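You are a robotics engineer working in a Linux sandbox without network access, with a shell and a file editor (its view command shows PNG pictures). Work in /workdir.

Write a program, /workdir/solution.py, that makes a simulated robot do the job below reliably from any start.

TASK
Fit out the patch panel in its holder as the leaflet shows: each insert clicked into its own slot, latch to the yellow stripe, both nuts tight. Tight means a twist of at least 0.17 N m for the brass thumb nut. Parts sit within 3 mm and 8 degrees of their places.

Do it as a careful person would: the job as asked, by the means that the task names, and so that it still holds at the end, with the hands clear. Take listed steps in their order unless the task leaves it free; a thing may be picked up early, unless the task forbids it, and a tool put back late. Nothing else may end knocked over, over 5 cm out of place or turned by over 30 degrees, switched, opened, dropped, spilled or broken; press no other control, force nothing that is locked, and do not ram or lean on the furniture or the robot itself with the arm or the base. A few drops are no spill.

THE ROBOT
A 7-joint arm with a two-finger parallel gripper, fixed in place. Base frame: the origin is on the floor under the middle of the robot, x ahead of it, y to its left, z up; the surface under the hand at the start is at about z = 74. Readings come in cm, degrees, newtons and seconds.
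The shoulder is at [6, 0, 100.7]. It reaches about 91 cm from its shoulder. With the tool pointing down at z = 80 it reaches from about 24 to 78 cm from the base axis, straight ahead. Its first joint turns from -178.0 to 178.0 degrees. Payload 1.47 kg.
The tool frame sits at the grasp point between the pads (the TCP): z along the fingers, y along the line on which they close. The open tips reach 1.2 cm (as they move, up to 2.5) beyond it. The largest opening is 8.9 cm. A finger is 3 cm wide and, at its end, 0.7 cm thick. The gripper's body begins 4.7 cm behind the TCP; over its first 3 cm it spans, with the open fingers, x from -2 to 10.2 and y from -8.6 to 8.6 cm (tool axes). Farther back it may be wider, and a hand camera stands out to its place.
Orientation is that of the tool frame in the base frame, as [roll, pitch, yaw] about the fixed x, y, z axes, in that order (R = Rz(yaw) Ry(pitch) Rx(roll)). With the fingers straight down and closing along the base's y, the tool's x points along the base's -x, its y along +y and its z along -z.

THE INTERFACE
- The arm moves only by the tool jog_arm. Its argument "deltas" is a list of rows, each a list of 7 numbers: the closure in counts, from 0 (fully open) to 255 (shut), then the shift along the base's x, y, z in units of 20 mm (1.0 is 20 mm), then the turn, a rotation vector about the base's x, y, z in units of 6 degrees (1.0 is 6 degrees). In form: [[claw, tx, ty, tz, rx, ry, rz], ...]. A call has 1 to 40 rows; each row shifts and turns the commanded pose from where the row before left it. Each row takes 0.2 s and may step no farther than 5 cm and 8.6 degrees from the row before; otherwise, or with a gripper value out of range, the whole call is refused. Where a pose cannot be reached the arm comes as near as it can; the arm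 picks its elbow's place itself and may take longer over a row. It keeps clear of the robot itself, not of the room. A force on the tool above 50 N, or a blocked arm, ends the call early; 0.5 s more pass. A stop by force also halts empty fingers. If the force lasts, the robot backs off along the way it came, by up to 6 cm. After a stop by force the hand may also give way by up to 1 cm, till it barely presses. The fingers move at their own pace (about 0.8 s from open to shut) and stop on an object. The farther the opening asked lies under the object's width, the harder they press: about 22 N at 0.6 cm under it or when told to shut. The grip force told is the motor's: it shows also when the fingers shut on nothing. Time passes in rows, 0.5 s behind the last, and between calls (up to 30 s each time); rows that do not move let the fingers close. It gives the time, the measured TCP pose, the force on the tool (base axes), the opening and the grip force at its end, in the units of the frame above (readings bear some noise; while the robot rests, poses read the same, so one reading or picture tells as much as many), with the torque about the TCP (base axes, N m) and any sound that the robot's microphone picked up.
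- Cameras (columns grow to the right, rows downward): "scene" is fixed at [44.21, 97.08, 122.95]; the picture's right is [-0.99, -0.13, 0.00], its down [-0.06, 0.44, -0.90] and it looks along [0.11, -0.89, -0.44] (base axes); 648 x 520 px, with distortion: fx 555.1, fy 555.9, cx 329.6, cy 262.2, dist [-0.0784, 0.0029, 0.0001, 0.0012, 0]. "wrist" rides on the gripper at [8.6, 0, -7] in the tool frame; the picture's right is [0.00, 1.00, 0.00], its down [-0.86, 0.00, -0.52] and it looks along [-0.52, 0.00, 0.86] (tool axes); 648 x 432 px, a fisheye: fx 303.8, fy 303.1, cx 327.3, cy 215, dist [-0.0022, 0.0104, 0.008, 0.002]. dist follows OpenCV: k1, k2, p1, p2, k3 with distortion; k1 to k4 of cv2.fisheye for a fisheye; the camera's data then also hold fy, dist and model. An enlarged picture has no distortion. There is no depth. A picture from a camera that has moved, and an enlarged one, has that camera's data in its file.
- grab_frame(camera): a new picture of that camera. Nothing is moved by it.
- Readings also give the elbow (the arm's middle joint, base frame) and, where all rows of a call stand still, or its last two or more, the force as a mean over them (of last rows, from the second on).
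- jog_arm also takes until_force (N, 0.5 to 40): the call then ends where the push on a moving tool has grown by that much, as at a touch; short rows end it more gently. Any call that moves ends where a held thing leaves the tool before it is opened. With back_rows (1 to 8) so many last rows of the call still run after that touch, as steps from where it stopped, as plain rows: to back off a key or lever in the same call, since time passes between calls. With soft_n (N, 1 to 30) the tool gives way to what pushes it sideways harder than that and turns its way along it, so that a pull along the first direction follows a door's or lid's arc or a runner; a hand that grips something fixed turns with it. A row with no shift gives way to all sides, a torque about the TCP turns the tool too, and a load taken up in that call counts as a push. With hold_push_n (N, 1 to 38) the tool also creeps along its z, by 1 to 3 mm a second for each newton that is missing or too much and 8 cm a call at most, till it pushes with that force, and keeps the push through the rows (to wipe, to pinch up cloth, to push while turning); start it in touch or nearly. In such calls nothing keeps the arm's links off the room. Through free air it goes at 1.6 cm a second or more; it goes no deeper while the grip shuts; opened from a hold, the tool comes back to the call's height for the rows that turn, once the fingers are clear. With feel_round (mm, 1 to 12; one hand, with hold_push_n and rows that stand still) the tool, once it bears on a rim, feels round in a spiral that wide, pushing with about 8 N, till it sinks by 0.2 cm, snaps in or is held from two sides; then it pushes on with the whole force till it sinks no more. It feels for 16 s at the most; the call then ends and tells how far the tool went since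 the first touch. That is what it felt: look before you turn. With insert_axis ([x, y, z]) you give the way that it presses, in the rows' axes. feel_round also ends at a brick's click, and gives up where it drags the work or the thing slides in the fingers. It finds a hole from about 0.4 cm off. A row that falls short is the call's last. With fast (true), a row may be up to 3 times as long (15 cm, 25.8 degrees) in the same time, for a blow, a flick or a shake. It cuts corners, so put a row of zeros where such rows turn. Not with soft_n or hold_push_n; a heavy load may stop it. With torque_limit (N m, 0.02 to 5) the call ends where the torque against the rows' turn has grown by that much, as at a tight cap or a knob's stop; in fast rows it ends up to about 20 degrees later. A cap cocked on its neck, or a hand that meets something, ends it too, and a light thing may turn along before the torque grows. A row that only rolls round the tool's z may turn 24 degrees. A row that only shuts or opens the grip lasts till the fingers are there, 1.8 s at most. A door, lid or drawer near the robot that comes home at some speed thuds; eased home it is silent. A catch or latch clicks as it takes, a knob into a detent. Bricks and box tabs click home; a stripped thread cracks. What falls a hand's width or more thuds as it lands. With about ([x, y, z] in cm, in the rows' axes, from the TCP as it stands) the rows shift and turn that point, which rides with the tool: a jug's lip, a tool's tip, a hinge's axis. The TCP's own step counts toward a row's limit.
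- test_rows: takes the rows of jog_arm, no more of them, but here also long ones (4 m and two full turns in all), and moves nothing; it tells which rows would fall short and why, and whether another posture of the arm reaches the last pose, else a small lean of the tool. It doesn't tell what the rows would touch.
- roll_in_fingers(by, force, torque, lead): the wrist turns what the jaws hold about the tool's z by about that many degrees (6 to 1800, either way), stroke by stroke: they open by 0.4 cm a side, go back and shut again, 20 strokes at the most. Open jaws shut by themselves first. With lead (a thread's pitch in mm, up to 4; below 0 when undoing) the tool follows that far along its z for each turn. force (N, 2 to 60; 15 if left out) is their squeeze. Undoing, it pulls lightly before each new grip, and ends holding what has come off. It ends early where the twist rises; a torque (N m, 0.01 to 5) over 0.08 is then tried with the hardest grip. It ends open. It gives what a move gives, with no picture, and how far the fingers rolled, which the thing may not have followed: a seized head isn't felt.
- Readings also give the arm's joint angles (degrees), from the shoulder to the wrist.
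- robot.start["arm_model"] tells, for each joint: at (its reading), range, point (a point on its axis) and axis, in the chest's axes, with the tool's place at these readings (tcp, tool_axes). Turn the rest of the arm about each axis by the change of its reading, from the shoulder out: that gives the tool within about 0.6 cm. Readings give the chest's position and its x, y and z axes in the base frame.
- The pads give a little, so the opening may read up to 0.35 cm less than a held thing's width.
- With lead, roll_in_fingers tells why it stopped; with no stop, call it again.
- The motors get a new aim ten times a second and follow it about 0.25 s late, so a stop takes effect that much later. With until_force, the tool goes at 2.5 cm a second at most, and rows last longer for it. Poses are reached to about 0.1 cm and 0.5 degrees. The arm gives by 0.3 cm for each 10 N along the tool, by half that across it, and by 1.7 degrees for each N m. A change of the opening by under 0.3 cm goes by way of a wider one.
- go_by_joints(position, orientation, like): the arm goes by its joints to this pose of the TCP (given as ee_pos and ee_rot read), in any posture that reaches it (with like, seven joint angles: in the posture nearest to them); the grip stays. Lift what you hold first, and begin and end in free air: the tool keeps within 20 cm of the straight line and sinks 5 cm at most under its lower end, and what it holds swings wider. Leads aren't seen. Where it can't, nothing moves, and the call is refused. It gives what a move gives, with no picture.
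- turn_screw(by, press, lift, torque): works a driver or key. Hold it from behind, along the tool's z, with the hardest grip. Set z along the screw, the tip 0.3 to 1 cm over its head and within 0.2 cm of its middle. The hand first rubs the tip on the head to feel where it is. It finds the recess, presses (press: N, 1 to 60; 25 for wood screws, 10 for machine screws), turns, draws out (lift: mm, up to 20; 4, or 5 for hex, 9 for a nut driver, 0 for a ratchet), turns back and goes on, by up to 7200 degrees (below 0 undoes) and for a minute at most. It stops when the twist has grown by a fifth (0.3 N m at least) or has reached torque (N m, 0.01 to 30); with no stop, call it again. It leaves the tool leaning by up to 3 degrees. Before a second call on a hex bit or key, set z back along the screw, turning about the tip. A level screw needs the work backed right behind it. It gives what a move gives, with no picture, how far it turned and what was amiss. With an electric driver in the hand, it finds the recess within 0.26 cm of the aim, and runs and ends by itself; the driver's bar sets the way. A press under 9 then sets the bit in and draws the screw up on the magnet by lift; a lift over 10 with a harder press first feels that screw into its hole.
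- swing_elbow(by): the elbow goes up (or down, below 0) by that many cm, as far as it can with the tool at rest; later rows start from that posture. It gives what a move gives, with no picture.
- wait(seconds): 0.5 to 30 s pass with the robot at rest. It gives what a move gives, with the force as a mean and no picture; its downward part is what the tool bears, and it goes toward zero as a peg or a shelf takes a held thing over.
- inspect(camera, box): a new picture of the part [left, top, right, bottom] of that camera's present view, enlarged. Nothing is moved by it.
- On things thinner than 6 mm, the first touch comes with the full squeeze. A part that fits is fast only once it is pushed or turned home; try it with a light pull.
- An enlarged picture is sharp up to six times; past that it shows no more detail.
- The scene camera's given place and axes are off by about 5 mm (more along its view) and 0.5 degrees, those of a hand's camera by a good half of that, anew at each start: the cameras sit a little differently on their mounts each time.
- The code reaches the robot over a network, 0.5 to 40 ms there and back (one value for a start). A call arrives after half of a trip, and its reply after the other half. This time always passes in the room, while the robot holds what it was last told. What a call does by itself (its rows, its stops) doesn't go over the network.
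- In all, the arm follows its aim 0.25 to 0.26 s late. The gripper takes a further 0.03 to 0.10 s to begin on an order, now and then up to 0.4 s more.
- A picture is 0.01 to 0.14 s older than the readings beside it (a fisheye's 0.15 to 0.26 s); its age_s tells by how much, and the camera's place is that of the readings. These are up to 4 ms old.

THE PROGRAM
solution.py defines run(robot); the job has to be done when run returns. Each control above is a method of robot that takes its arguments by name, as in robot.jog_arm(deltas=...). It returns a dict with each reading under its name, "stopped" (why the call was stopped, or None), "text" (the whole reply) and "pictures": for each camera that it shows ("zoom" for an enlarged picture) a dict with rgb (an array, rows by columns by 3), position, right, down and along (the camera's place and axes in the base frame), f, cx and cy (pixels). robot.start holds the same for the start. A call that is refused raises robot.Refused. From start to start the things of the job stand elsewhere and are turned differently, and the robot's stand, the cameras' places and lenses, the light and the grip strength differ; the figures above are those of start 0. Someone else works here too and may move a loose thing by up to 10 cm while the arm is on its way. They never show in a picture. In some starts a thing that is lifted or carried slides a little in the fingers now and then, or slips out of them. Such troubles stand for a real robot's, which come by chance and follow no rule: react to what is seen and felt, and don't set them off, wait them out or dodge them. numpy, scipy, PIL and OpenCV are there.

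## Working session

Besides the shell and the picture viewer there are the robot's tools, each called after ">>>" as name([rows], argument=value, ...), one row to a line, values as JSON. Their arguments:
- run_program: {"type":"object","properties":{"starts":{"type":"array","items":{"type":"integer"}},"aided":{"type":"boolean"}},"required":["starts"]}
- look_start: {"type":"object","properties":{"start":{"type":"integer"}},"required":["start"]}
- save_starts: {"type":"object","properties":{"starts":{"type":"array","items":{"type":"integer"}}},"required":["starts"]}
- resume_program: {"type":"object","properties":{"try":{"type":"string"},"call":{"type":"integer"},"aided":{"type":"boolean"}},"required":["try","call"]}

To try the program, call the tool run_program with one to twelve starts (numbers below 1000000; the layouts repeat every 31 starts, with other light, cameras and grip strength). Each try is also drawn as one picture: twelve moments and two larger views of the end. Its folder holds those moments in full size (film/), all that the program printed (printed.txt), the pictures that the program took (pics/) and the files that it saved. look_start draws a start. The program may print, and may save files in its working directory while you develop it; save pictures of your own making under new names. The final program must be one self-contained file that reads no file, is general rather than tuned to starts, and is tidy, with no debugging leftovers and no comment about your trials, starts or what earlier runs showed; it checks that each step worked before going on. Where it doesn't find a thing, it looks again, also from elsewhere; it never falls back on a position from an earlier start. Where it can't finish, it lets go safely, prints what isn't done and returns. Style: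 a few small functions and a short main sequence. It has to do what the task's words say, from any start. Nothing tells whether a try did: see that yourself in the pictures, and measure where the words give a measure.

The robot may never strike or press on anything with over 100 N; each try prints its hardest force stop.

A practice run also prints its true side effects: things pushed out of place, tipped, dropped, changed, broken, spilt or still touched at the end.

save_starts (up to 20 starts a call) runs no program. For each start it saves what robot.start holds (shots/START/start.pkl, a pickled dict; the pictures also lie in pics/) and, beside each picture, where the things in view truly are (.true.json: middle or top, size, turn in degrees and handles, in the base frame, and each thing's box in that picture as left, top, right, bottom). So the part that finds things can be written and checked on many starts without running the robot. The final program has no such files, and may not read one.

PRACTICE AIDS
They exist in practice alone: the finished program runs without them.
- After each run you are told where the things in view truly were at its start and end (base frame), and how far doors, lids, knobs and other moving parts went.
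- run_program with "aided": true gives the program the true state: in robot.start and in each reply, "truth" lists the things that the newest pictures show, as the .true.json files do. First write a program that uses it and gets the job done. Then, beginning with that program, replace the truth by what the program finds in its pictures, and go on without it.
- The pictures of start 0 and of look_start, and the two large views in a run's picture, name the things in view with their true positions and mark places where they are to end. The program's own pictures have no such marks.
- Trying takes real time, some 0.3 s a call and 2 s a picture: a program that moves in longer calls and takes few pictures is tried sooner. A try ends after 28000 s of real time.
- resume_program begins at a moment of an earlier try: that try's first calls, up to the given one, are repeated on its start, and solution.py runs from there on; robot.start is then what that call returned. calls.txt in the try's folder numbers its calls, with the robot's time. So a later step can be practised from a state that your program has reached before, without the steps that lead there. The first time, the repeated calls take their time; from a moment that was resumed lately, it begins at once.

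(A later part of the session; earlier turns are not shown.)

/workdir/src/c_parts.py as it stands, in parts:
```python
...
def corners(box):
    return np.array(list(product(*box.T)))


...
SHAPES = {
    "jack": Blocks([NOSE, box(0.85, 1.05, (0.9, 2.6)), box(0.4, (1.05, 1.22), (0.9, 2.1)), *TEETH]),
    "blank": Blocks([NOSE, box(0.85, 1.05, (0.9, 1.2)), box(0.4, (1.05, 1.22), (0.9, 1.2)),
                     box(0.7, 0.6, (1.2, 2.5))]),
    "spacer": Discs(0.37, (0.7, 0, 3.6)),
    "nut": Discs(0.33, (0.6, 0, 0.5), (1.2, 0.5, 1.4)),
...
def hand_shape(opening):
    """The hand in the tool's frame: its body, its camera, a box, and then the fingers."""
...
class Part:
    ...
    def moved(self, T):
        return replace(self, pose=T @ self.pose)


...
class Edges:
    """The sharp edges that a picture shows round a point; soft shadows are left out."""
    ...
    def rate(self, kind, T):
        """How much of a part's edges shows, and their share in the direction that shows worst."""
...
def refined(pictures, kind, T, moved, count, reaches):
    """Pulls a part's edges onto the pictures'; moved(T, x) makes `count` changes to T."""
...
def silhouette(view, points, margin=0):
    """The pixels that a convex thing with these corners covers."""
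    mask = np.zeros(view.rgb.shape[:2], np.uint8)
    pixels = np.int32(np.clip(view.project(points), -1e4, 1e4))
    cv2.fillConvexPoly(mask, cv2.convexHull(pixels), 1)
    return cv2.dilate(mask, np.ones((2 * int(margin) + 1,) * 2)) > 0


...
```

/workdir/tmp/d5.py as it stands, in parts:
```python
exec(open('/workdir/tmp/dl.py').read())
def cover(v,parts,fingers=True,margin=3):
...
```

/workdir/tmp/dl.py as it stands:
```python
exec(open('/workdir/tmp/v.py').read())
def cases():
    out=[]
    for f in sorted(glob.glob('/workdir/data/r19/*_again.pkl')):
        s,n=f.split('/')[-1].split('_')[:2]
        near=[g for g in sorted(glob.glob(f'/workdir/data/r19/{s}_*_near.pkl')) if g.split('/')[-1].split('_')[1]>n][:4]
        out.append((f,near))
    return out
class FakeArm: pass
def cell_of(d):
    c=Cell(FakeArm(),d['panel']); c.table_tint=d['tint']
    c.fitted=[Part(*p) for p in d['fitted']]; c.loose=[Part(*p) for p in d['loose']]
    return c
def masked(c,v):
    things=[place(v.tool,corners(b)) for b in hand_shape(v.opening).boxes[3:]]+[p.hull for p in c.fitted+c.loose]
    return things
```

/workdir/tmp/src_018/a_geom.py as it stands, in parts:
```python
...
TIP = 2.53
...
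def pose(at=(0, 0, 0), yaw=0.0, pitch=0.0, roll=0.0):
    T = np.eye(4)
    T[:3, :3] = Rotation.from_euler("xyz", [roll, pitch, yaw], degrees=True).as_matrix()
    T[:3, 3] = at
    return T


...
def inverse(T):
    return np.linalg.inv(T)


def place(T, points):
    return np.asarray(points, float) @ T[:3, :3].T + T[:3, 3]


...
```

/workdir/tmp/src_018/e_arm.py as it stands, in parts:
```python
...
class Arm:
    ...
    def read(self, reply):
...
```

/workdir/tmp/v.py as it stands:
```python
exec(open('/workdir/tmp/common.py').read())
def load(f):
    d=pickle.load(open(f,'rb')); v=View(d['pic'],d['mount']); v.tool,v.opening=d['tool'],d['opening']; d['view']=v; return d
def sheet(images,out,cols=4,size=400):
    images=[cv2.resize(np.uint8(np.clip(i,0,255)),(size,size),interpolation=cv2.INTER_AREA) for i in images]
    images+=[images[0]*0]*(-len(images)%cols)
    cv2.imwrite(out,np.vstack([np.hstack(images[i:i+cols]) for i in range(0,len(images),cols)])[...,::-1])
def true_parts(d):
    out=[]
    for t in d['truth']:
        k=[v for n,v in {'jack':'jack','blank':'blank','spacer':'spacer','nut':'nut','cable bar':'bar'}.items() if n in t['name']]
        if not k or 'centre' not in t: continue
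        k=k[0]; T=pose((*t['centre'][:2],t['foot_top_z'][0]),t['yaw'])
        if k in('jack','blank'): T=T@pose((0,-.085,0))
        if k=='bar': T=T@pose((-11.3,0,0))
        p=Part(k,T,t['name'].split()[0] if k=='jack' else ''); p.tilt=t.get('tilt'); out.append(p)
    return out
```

View /workdir/tmp/o.png

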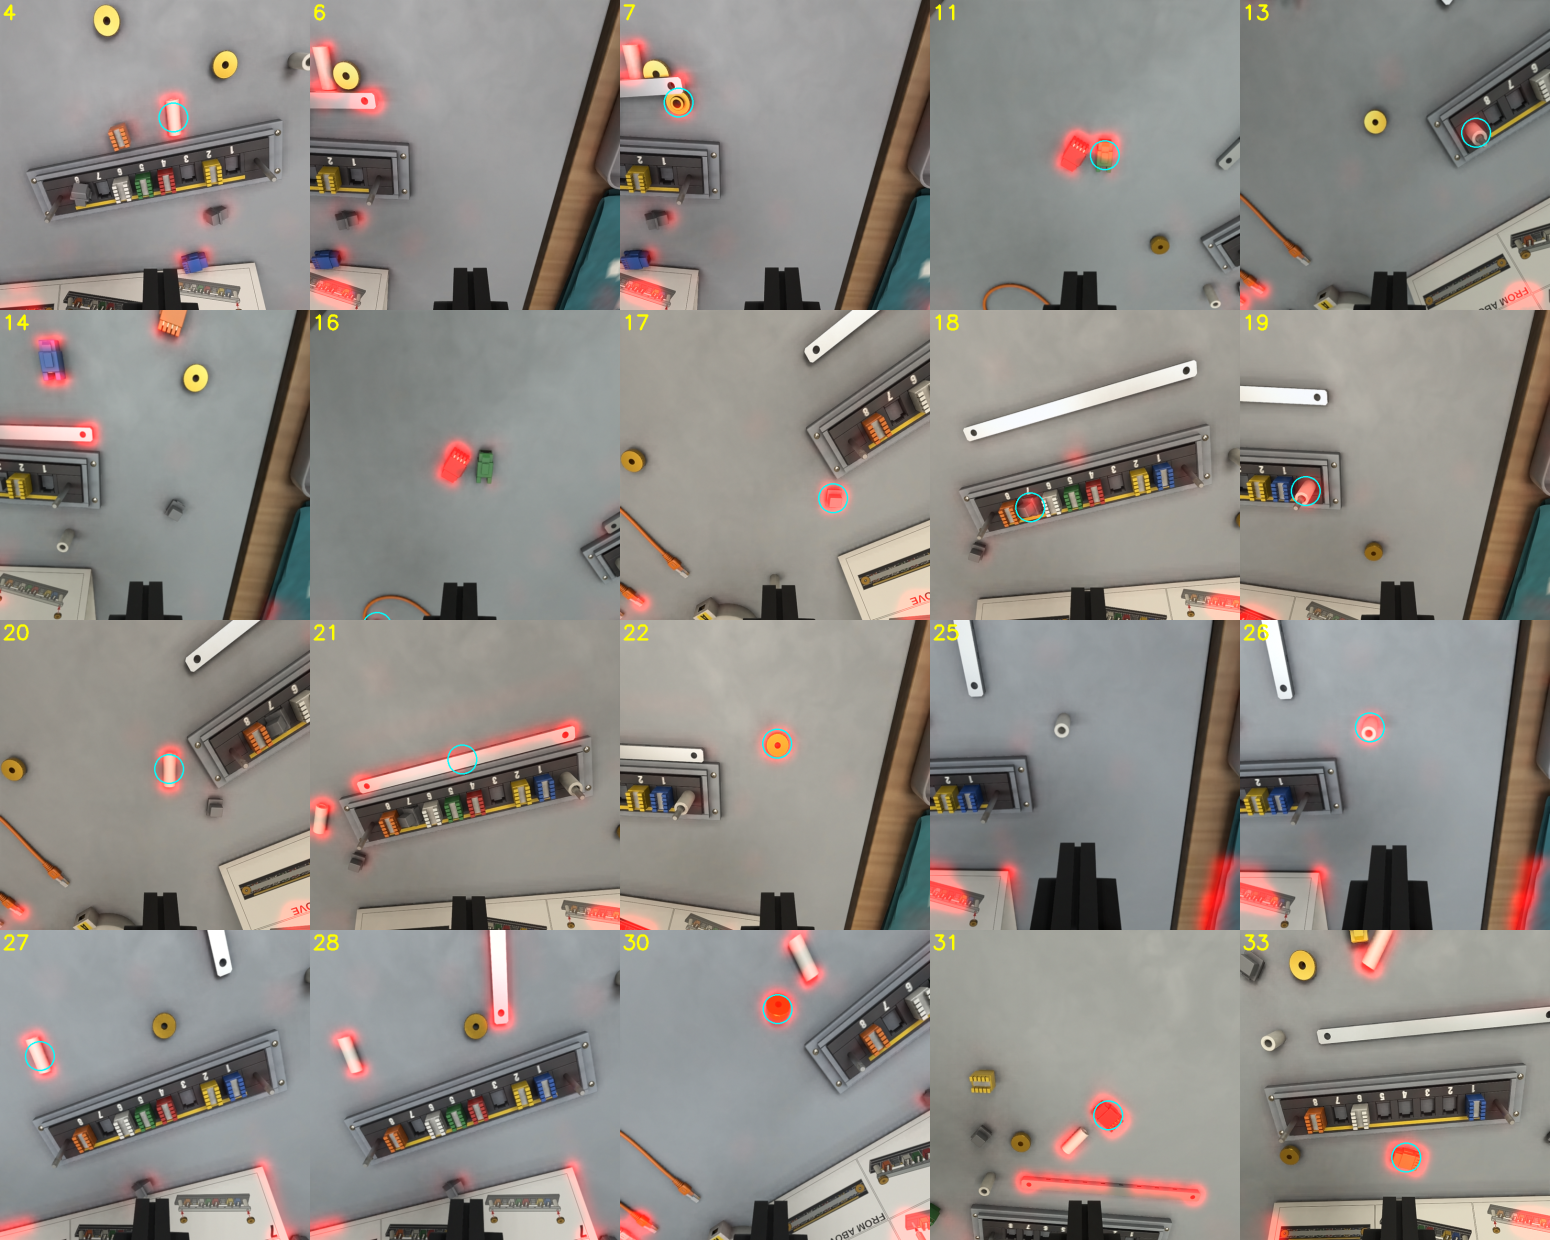

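```bash
cd /workdir && cat > tmp/h2.py <<'E'
exec(open('/workdir/tmp/dl.py').read())
rows=[]
for f in sorted(glob.glob('data/r1[89]/*held.pkl')):
    d=load(f); v=d['view']; held=Part(*d['held']); tool=d['tool']; p=held.moved(tool)
    c=[t for t in d['truth'] if 'centre' in t and held.kind in t['name'] and (held.kind!='jack' or held.colour in t['name'])]
    if not c: continue
    t=min(c,key=lambda t:np.linalg.norm(t['centre']-p.middle)); err=(t['centre']-p.middle)@tool[:3,:3]
    def slid(T,x):
        pad=tool@pose((0,0,TIP-.5)); return pad@pose((x[0],x[3]/4,x[1]),pitch=10*x[2])@inverse(pad)@T
    hid=np.any([silhouette(v,place(v.tool,corners(b)),0) for b in hand_shape(v.opening).boxes[3:]],axis=0)
    E=Edges(v,place(tool,(0,0,TIP)),hid)
    fits=[refined([E],held.kind,slid(p.pose,[0,z,0,0]),slid,4,(.15,.1,.07,.05)) for z in (-.2,0,.2,.4)]
    T=max(fits,key=lambda T:E.rate(held.kind,T)[0]); q=replace(p,pose=T); e2=(t['centre']-q.middle)@tool[:3,:3]
    rows.append((held.kind,err,e2,E.rate(held.kind,T),t['tilt'],q.tilt))
    if abs(err).max()>.17 or abs(e2).max()>.2: print(f[5:-9],held.name,'belief err',err.round(2),'seen err',e2.round(2),np.round(E.rate(held.kind,T),2),t['tilt'],round(q.tilt))
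for k in SHAPES:
    r=[x for x in rows if x[0]==k]; print(k,len(r),'belief',np.mean([x[1] for x in r],0).round(2),np.std([x[1] for x in r],0).round(2),'seen',np.mean([x[2] for x in r],0).round(2),np.std([x[2] for x in r],0).round(2),'match',np.percentile([x[3][1] for x in r],[0,50]).round(2))
E
python tmp/h2.py; for d in runs/018_start*; do grep -A12 'STEP nut' $d/log.txt | grep press | awk '{print $4,$5,$6,$7,$8,$9}' | tr '\n' ';'; echo; done | cut -c1-200; grep -h "left the tool" runs/018*/calls.log | head -3 | cut -c1-400
```

```text
r18/s127_v0181 blank belief err [-0.06  0.01  0.13] seen err [ 0.62 -0.03 -0.73] [52.65  0.74] 1 2
r18/s127_v0238 blank belief err [-0.02 -0.06  0.11] seen err [ 1.02 -0.05 -1.18] [45.89  0.58] 0 8
r18/s127_v0255 spacer belief err [-0.14  0.04  0.12] seen err [ 0.45 -0.05 -0.57] [50.25  0.69] 0 2
r18/s128_v0085 yellow jack belief err [0.06 0.01 0.06] seen err [ 0.25  0.02 -0.19] [103.32   0.58] 0 0
r18/s128_v0198 blank belief err [-0.04  0.03  0.11] seen err [ 1.06  0.03 -1.18] [46.25  0.67] 0 4
r18/s128_v0218 blank belief err [-0.09 -0.    0.05] seen err [ 0.36 -0.03 -0.43] [45.87  0.59] 0 2
r18/s128_v0269 spacer belief err [-0.01 -0.05  0.07] seen err [ 0.44 -0.08 -0.49] [28.37  0.55] 0 1
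r18/s128_v0309 nut belief err [-0.01  0.02  0.03] seen err [ 0.25  0.01 -0.26] [47.6   0.72] 1 1
r18/s128_v0386 nut belief err [-0.02 -0.06  0.06] seen err [ 0.21 -0.08 -0.2 ] [51.98  0.8 ] 0 1
r18/s129_v0040 red jack belief err [0.04 0.01 0.22] seen err [ 0.07 -0.   -0.02] [122.51   0.63] 0 1
r18/s129_v0114 orange jack belief err [ 0.03 -0.04  0.08] seen err [ 0.22 -0.03 -0.08] [98.98  0.58] 0 1
r18/s129_v0157 green jack belief err [0.05 0.05 0.24] seen err [ 0.29  0.01 -0.2 ] [99.55  0.6 ] 0 0
r18/s129_v0176 blank belief err [0.04 0.03 0.01] seen err [ 1.09  0.02 -1.43] [47.2   0.63] 1 5
r18/s130_v0042 red jack belief err [ 0.05 -0.02  0.09] seen err [ 0.25  0.01 -0.1 ] [93.23  0.56] 0 0
r18/s130_v0191 green jack belief err [ 0.08 -0.    0.19] seen err [ 0.23  0.01 -0.12] [111.55   0.62] 1 0
r18/s130_v0219 blank belief err [0.1  0.03 0.05] seen err [ 1.15  0.05 -1.09] [46.03  0.67] 0 1
r18/s130_v0251 blank belief err [-0.08  0.06  0.04] seen err [ 0.47  0.07 -0.41] [44.94  0.56] 0 2
r18/s130_v0298 spacer belief err [-0.05  0.04  0.11] seen err [ 0.52  0.01 -0.54] [38.12  0.57] 2 2
r18/s130_v0341 nut belief err [-0.04 -0.02  0.06] seen err [ 0.3   0.03 -0.26] [44.67  0.64] 1 0
r18/s130_v0440 nut belief err [-0.02 -0.03  0.03] seen err [ 0.21 -0.   -0.2 ] [50.88  0.87] 1 1
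r18/s131_v0171 blank belief err [-0.07  0.   -0.05] seen err [ 0.65  0.02 -0.89] [45.86  0.61] 1 2
r18/s131_v0188 blank belief err [-0.05 -0.02  0.01] seen err [ 0.4  -0.08 -0.46] [57.64  0.81] 0 2
r18/s131_v0206 spacer belief err [-0.05 -0.02  0.03] seen err [ 0.72 -0.01 -1.  ] [44.78  0.58] 0 6
r18/s131_v0228 spacer belief err [-0.08  0.    0.01] seen err [ 0.14 -0.05 -0.21] [36.19  0.63] 0 1
r18/s131_v0284 nut belief err [-0.09 -0.01 -0.  ] seen err [ 0.24 -0.09 -0.3 ] [44.02  0.74] 1 1
r18/s131_v0357 nut belief err [-0.01  0.01 -0.01] seen err [ 0.25 -0.04 -0.3 ] [54.69  0.85] 1 1
r18/s134_v0134 white jack belief err [0.11 0.04 0.06] seen err [ 0.24 -0.   -0.06] [108.16   0.59] 0 0
r18/s134_v0176 blank belief err [ 0.01 -0.01  0.04] seen err [ 0.71 -0.03 -0.77] [47.81  0.66] 0 2
r18/s134_v0192 blank belief err [ 0.03 -0.01  0.12] seen err [ 0.41 -0.04 -0.36] [49.43  0.57] 0 2
r18/s134_v0210 spacer belief err [-0.03 -0.    0.09] seen err [ 0.84 -0.   -0.99] [32.59  0.6 ] 0 5
r18/s134_v0229 spacer belief err [-0.    0.    0.05] seen err [ 0.86 -0.03 -0.99] [45.08  0.54] 0 4
r18/s134_v0269 nut belief err [-0.07 -0.02  0.1 ] seen err [ 0.27 -0.03 -0.19] [46.55  0.76] 0 0
r18/s134_v0340 nut belief err [-0.03 -0.02  0.07] seen err [ 0.22 -0.04 -0.16] [57.28  0.87] 1 1
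r18/s135_v0157 green jack belief err [0.07 0.02 0.08] seen err [ 0.25  0.02 -0.07] [115.26   0.61] 0 0
r18/s135_v0179 blank belief err [ 0.01 -0.01  0.08] seen err [ 0.53 -0.01 -0.48] [42.24  0.72] 0 3
r18/s135_v0204 blank belief err [-0.07 -0.16  0.04] seen err [ 0.87 -0.2  -1.07] [54.79  0.73] 1 5
r18/s135_v0216 blank belief err [ 0.03 -0.16  0.05] seen err [ 0.43 -0.17 -0.35] [45.47  0.52] 1 2
r18/s135_v0225 blank belief err [ 0.01 -0.21  0.1 ] seen err [ 0.46 -0.23 -0.37] [46.69  0.56] 1 2
r18/s135_v0257 blank belief err [-0.08  0.02  0.12] seen err [ 1.    0.02 -1.21] [45.81  0.65] 0 4
r18/s135_v0278 spacer belief err [-0.05  0.01  0.13] seen err [ 0.75  0.02 -0.64] [36.    0.54] 0 8
r18/s135_v0300 spacer belief err [0.08 0.03 0.07] seen err [ 0.29 -0.01 -0.17] [35.92  0.61] 0 0
r18/s135_v0337 nut belief err [-0.04  0.02  0.14] seen err [ 0.3   0.02 -0.22] [42.86  0.67] 0 0
r18/s138_v0093 orange jack belief err [ 0.06 -0.02  0.37] seen err [ 0.23  0.04 -0.18] [80.05  0.52] 1 1
r18/s138_v0149 blank belief err [-0.03  0.    0.06] seen err [ 0.6   0.05 -0.62] [51.27  0.69] 1 2
r18/s138_v0179 blank belief err [-0.03 -0.18  0.01] seen err [ 0.35 -0.15 -0.41] [42.71  0.46] 0 2
r18/s138_v0189 blank belief err [ 0.   -0.21  0.06] seen err [ 0.43 -0.18 -0.44] [47.29  0.53] 0 3
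r18/s138_v0199 blank belief err [-0.01 -0.24  0.08] seen err [ 0.34 -0.21 -0.38] [46.79  0.51] 0 3
r18/s138_v0235 blank belief err [-0.07 -0.04  0.1 ] seen err [ 0.31  0.01 -0.31] [48.19  0.72] 0 0
r18/s138_v0253 spacer belief err [-0.01  0.01  0.1 ] seen err [ 0.34  0.07 -0.36] [50.78  0.66] 0 1
r18/s138_v0278 spacer belief err [ 0.12 -0.03 -0.13] seen err [ 0.78  0.02 -1.03] [44.98  0.53] 0 6
r18/s138_v0320 nut belief err [0.03 0.03 0.  ] seen err [ 0.25  0.04 -0.27] [46.16  0.79] 1 0
r18/s138_v0410 nut belief err [-0.01  0.05  0.02] seen err [ 0.18  0.03 -0.24] [57.73  0.86] 0 1
r18/s143_v0072 blue jack belief err [-0.05  0.04  0.2 ] seen err [ 0.19  0.04 -0.06] [105.16   0.49] 0 0
r18/s143_v0153 blank belief err [ 0.02 -0.05 -0.  ] seen err [ 1.05 -0.06 -1.33] [51.41  0.63] 0 4
r18/s143_v0171 blank belief err [ 0.03 -0.02  0.03] seen err [ 0.31  0.06 -0.37] [45.16  0.71] 0 2
r18/s143_v0204 spacer belief err [-0.09 -0.04 -0.03] seen err [ 0.24 -0.01 -0.3 ] [41.62  0.65] 1 1
r18/s143_v0268 nut belief err [0.04 0.05 0.06] seen err [ 0.3   0.06 -0.23] [48.88  0.76] 0 0
r18/s143_v0360 nut belief err [ 0.03 -0.01  0.11] seen err [ 0.23 -0.   -0.11] [52.03  0.83] 1 1
r18/s149_v0164 white jack belief err [ 0.1  -0.02  0.08] seen err [ 0.26  0.03 -0.15] [103.34   0.59] 0 0
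r18/s149_v0215 blank belief err [0.06 0.02 0.07] seen err [ 0.62  0.03 -0.68] [42.3   0.52] 0 9
r18/s149_v0230 blank belief err [ 0.06 -0.01  0.09] seen err [ 0.37  0.05 -0.32] [49.57  0.71] 0 2
r18/s149_v0247 spacer belief err [-0.08 -0.03  0.05] seen err [ 0.58 -0.06 -0.51] [34.37  0.59] 2 5
r18/s149_v0282 spacer belief err [-0.03 -0.    0.06] seen err [ 0.48 -0.03 -0.53] [35.03  0.6 ] 0 2
r18/s149_v0323 nut belief err [-0.05 -0.03  0.1 ] seen err [ 0.24  0.03 -0.18] [46.26  0.76] 3 2
r19/s167_v0051 red jack belief err [-0.03  0.   -0.01] seen err [ 0.31  0.01 -0.33] [98.77  0.57] 0 0
r19/s167_v0083 yellow jack belief err [ 0.06  0.03 -0.01] seen err [ 0.31  0.04 -0.34] [93.43  0.57] 1 1
r19/s168_v0063 yellow jack belief err [ 0.15 -0.02  0.03] seen err [ 0.21 -0.04 -0.15] [94.6   0.55] 0 1
r19/s168_v0176 blank belief err [-0.06  0.   -0.02] seen err [ 1.21  0.01 -1.18] [47.09  0.59] 0 1
r19/s170_v0041 red jack belief err [ 0.   -0.04  0.14] seen err [ 0.29 -0.04 -0.16] [100.43   0.58] 0 0
r19/s170_v0059 yellow jack belief err [ 0.01 -0.01  0.05] seen err [ 0.21 -0.02 -0.2 ] [102.86   0.58] 0 0
r19/s170_v0152 green jack belief err [-0.07 -0.01  0.08] seen err [ 0.25 -0.01 -0.22] [104.35   0.62] 0 1
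r19/s171_v0042 red jack belief err [0.07 0.02 0.12] seen err [ 0.22  0.06 -0.08] [117.08   0.61] 1 1
r19/s171_v0096 blue jack belief err [0.15 0.04 0.17] seen err [ 0.26  0.11 -0.05] [105.34   0.56] 0 1
r19/s171_v0116 orange jack belief err [0.04 0.05 0.19] seen err [0.22 0.1  0.01] [129.65   0.64] 0 1
r19/s171_v0153 green jack belief err [ 0.   -0.04  0.09] seen err [ 0.33  0.   -0.2 ] [112.31   0.58] 0 0
r19/s172_v0247 spacer belief err [-0.06  0.03  0.02] seen err [ 0.53  0.03 -0.77] [36.02  0.6 ] 1 5
r19/s173_v0080 blue jack belief err [0.02 0.01 0.21] seen err [ 0.25  0.05 -0.28] [101.29   0.5 ] 1 1
r19/s173_v0228 spacer belief err [-0.02 -0.    0.11] seen err [ 0.85 -0.02 -1.  ] [47.19  0.53] 0 5
r19/s173_v0267 spacer belief err [-0.    0.01  0.1 ] seen err [ 0.68  0.01 -0.72] [44.92  0.63] 0 3
r19/s175_v0114 orange jack belief err [0.   0.02 0.03] seen err [ 0.26  0.01 -0.25] [62.38  0.46] 0 1
r19/s175_v0169 blank belief err [0.06 0.02 0.1 ] seen err [ 0.38  0.08 -0.32] [50.14  0.71] 1 0
r19/s175_v0227 spacer belief err [-0.05 -0.01  0.04] seen err [ 0.65 -0.02 -0.76] [41.84  0.63] 0 3
r19/s175_v0248 bar belief err [0.04 0.   0.11] seen err [ 0.01 -0.04  0.32] [157.69   0.66] 0 1
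r19/s176_v0259 spacer belief err [0.01 0.   0.  ] seen err [ 0.83  0.   -1.05] [51.26  0.57] 0 4
r19/s176_v0280 spacer belief err [-0.1   0.02  0.04] seen err [ 0.34  0.03 -0.35] [37.31  0.59] 1 1
r19/s177_v0108 orange jack belief err [0.01 0.06 0.11] seen err [ 0.24  0.08 -0.09] [69.02  0.49] 0 1
r19/s177_v0196 blank belief err [-0.03  0.    0.07] seen err [ 0.37 -0.05 -0.43] [39.31  0.57] 0 3
r19/s177_v0200 blank belief err [-0.    0.03  0.1 ] seen err [ 0.52  0.01 -0.46] [45.59  0.61] 0 3
r19/s177_v0207 blank belief err [-0.04 -0.    0.14] seen err [ 0.39 -0.05 -0.34] [49.54  0.69] 1 3
r19/s177_v0226 spacer belief err [-0.05  0.05  0.06] seen err [ 0.9   0.07 -1.02] [40.18  0.59] 0 5
r19/s177_v0261 spacer belief err [-0.03 -0.04  0.05] seen err [ 0.6  -0.06 -0.63] [38.75  0.61] 0 2
r19/s181_v0055 red jack belief err [ 0.   -0.05  0.08] seen err [ 0.26 -0.08 -0.16] [95.04  0.56] 0 0
r19/s181_v0155 green jack belief err [ 0.03 -0.    0.1 ] seen err [ 0.31 -0.05 -0.14] [99.82  0.6 ] 1 1
r19/s181_v0246 spacer belief err [-0.04 -0.01  0.1 ] seen err [ 0.25 -0.05 -0.23] [42.8   0.65] 0 0
r19/s182_v0114 blue jack belief err [-0.02 -0.02  0.11] seen err [ 0.25 -0.04 -0.11] [96.04  0.5 ] 0 1
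r19/s182_v0234 blank belief err [ 0.06 -0.05  0.08] seen err [ 0.45 -0.08 -0.36] [48.21  0.68] 0 2
r19/s182_v0238 blank belief err [ 0.04 -0.    0.08] seen err [ 0.51 -0.04 -0.39] [49.7   0.71] 0 3
r19/s182_v0242 blank belief err [-0.01  0.    0.09] seen err [ 0.39 -0.03 -0.3 ] [46.92  0.66] 0 2
r19/s182_v0283 spacer belief err [0.22 0.03 0.13] seen err [ 0.73  0.   -0.71] [45.86  0.65] 0 2
jack 114 belief [0.02 0.   0.08] [0.06 0.03 0.06] seen [ 0.16  0.01 -0.08] [0.07 0.04 0.08] match [0.46 0.6 ]
blank 33 belief [-0.01 -0.04  0.07] [0.05 0.08 0.05] seen [ 0.6  -0.04 -0.64] [0.28 0.08 0.35] match [0.46 0.65]
spacer 32 belief [-0.04  0.    0.07] [0.07 0.03 0.05] seen [ 0.47 -0.01 -0.51] [0.27 0.03 0.34] match [0.53 0.6 ]
nut 18 belief [-0.02 -0.    0.06] [0.04 0.03 0.04] seen [ 0.22 -0.01 -0.2 ] [0.06 0.04 0.06] match [0.64 0.79]
bar 16 belief [ 0.   -0.    0.06] [0.05 0.03 0.04] seen [-0.01  0.01  0.06] [0.03 0.05 0.1 ] match [0.45 0.67]

(0.6, 4) False [0.04, 0.06, 0.62];(-0.6, 4) True [0.03, 0.02, 0.6];(0.6, 4) False [0.02, 0.05, 0.59];(-0.6, 4) True [0.01, 0.04, 0.59];
(0.6, 4) False [0.01, 0.04, 0.58];(-0.6, 4) True [-0.0, 0.0, 0.57];(0.6, 4) False [-0.0, 0.02, 0.57];(-0.6, 4) True [-0.01, -0.02, 0.57];

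(0.6, 4) False [0.0, -0.02, 0.78];(-0.6, 4) True [0.05, -0.03, 0.62];(0.6, 4) False [0.02, -0.05, 0.69];(-0.6, 4) True [0.0, -0.05, 0.57];
(0.6, 4) False [-0.02, -0.01, 0.56];(-0.6, 4) True [-0.02, -0.02, 0.55];(0.6, 4) False [-0.0, 0.07, 0.59];(-0.6, 4) True [-0.0, 0.04, 0.58];

(0.6, 4) False [-0.01, 0.1, 0.58];(-0.6, 4) True [-0.01, 0.11, 0.58];(0.6, 4) False [-0.02, 0.01, 0.58];(-0.6, 4) True [-0.01, -0.04, 0.56];
(0.6, 4) False [0.02, -0.04, 0.58];(-0.6, 4) True [0.04, -0.07, 0.58];(0.6, 4) False [-0.07, -0.02, 0.59];(-0.6, 4) True [-0.07, -0.07, 0.57];
(0.6, 4) False [-0.01, -0.01, 0.59];(-0.6, 4) True [0.01, -0.04, 0.59];(0.6, 4) False [-0.0, 0.02, 0.6];(-0.6, 4) True [-0.0, -0.02, 0.6];
(0.6, 4) False [0.02, 0.07, 0.58];(-0.6, 4) True [0.02, -0.04, 0.6];
(0.6, 4) False [-0.02, 0.1, 0.64];(-0.6, 4) True [-0.03, -0.02, 0.55];(0.6, 4) False [-0.03, -0.02, 0.6];(-0.6, 4) True [-0.03, -0.06, 0.59];
57 123.8 jog_arm rows=19 {} pos=[52.09, 40.74, 82.92] rot=[-179.9, -18.8, 19.4] F=[-0.6, 2.3, -1.0] Tz=[-0.19, -0.05, -0.04] w=0.0 J7=-11.1  stopped in row 13: the held thing left the tool; the commanded pose is now the measured one
196 435.9 jog_arm rows=27 {} pos=[64.77, 15.28, 83.6] rot=[179.7, 0.0, 52.7] F=[-0.4, -0.3, 0.4] Tz=[0.09, 0.06, 0.01] w=0.0 J7=-23.7  stopped in row 19: the held thing left the tool; the commanded pose is now the measured one
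56 129.0 jog_arm rows=21 {} pos=[62.51, 22.34, 83.33] rot=[179.8, 0.1, 90.2] F=[0.07, -0.17, -0.22] Tz=[0.01, -0.05, 0.0] w=0.0 J7=-88.4  stopped in row 21: the held thing left the tool; the commanded pose is now the measured one
```

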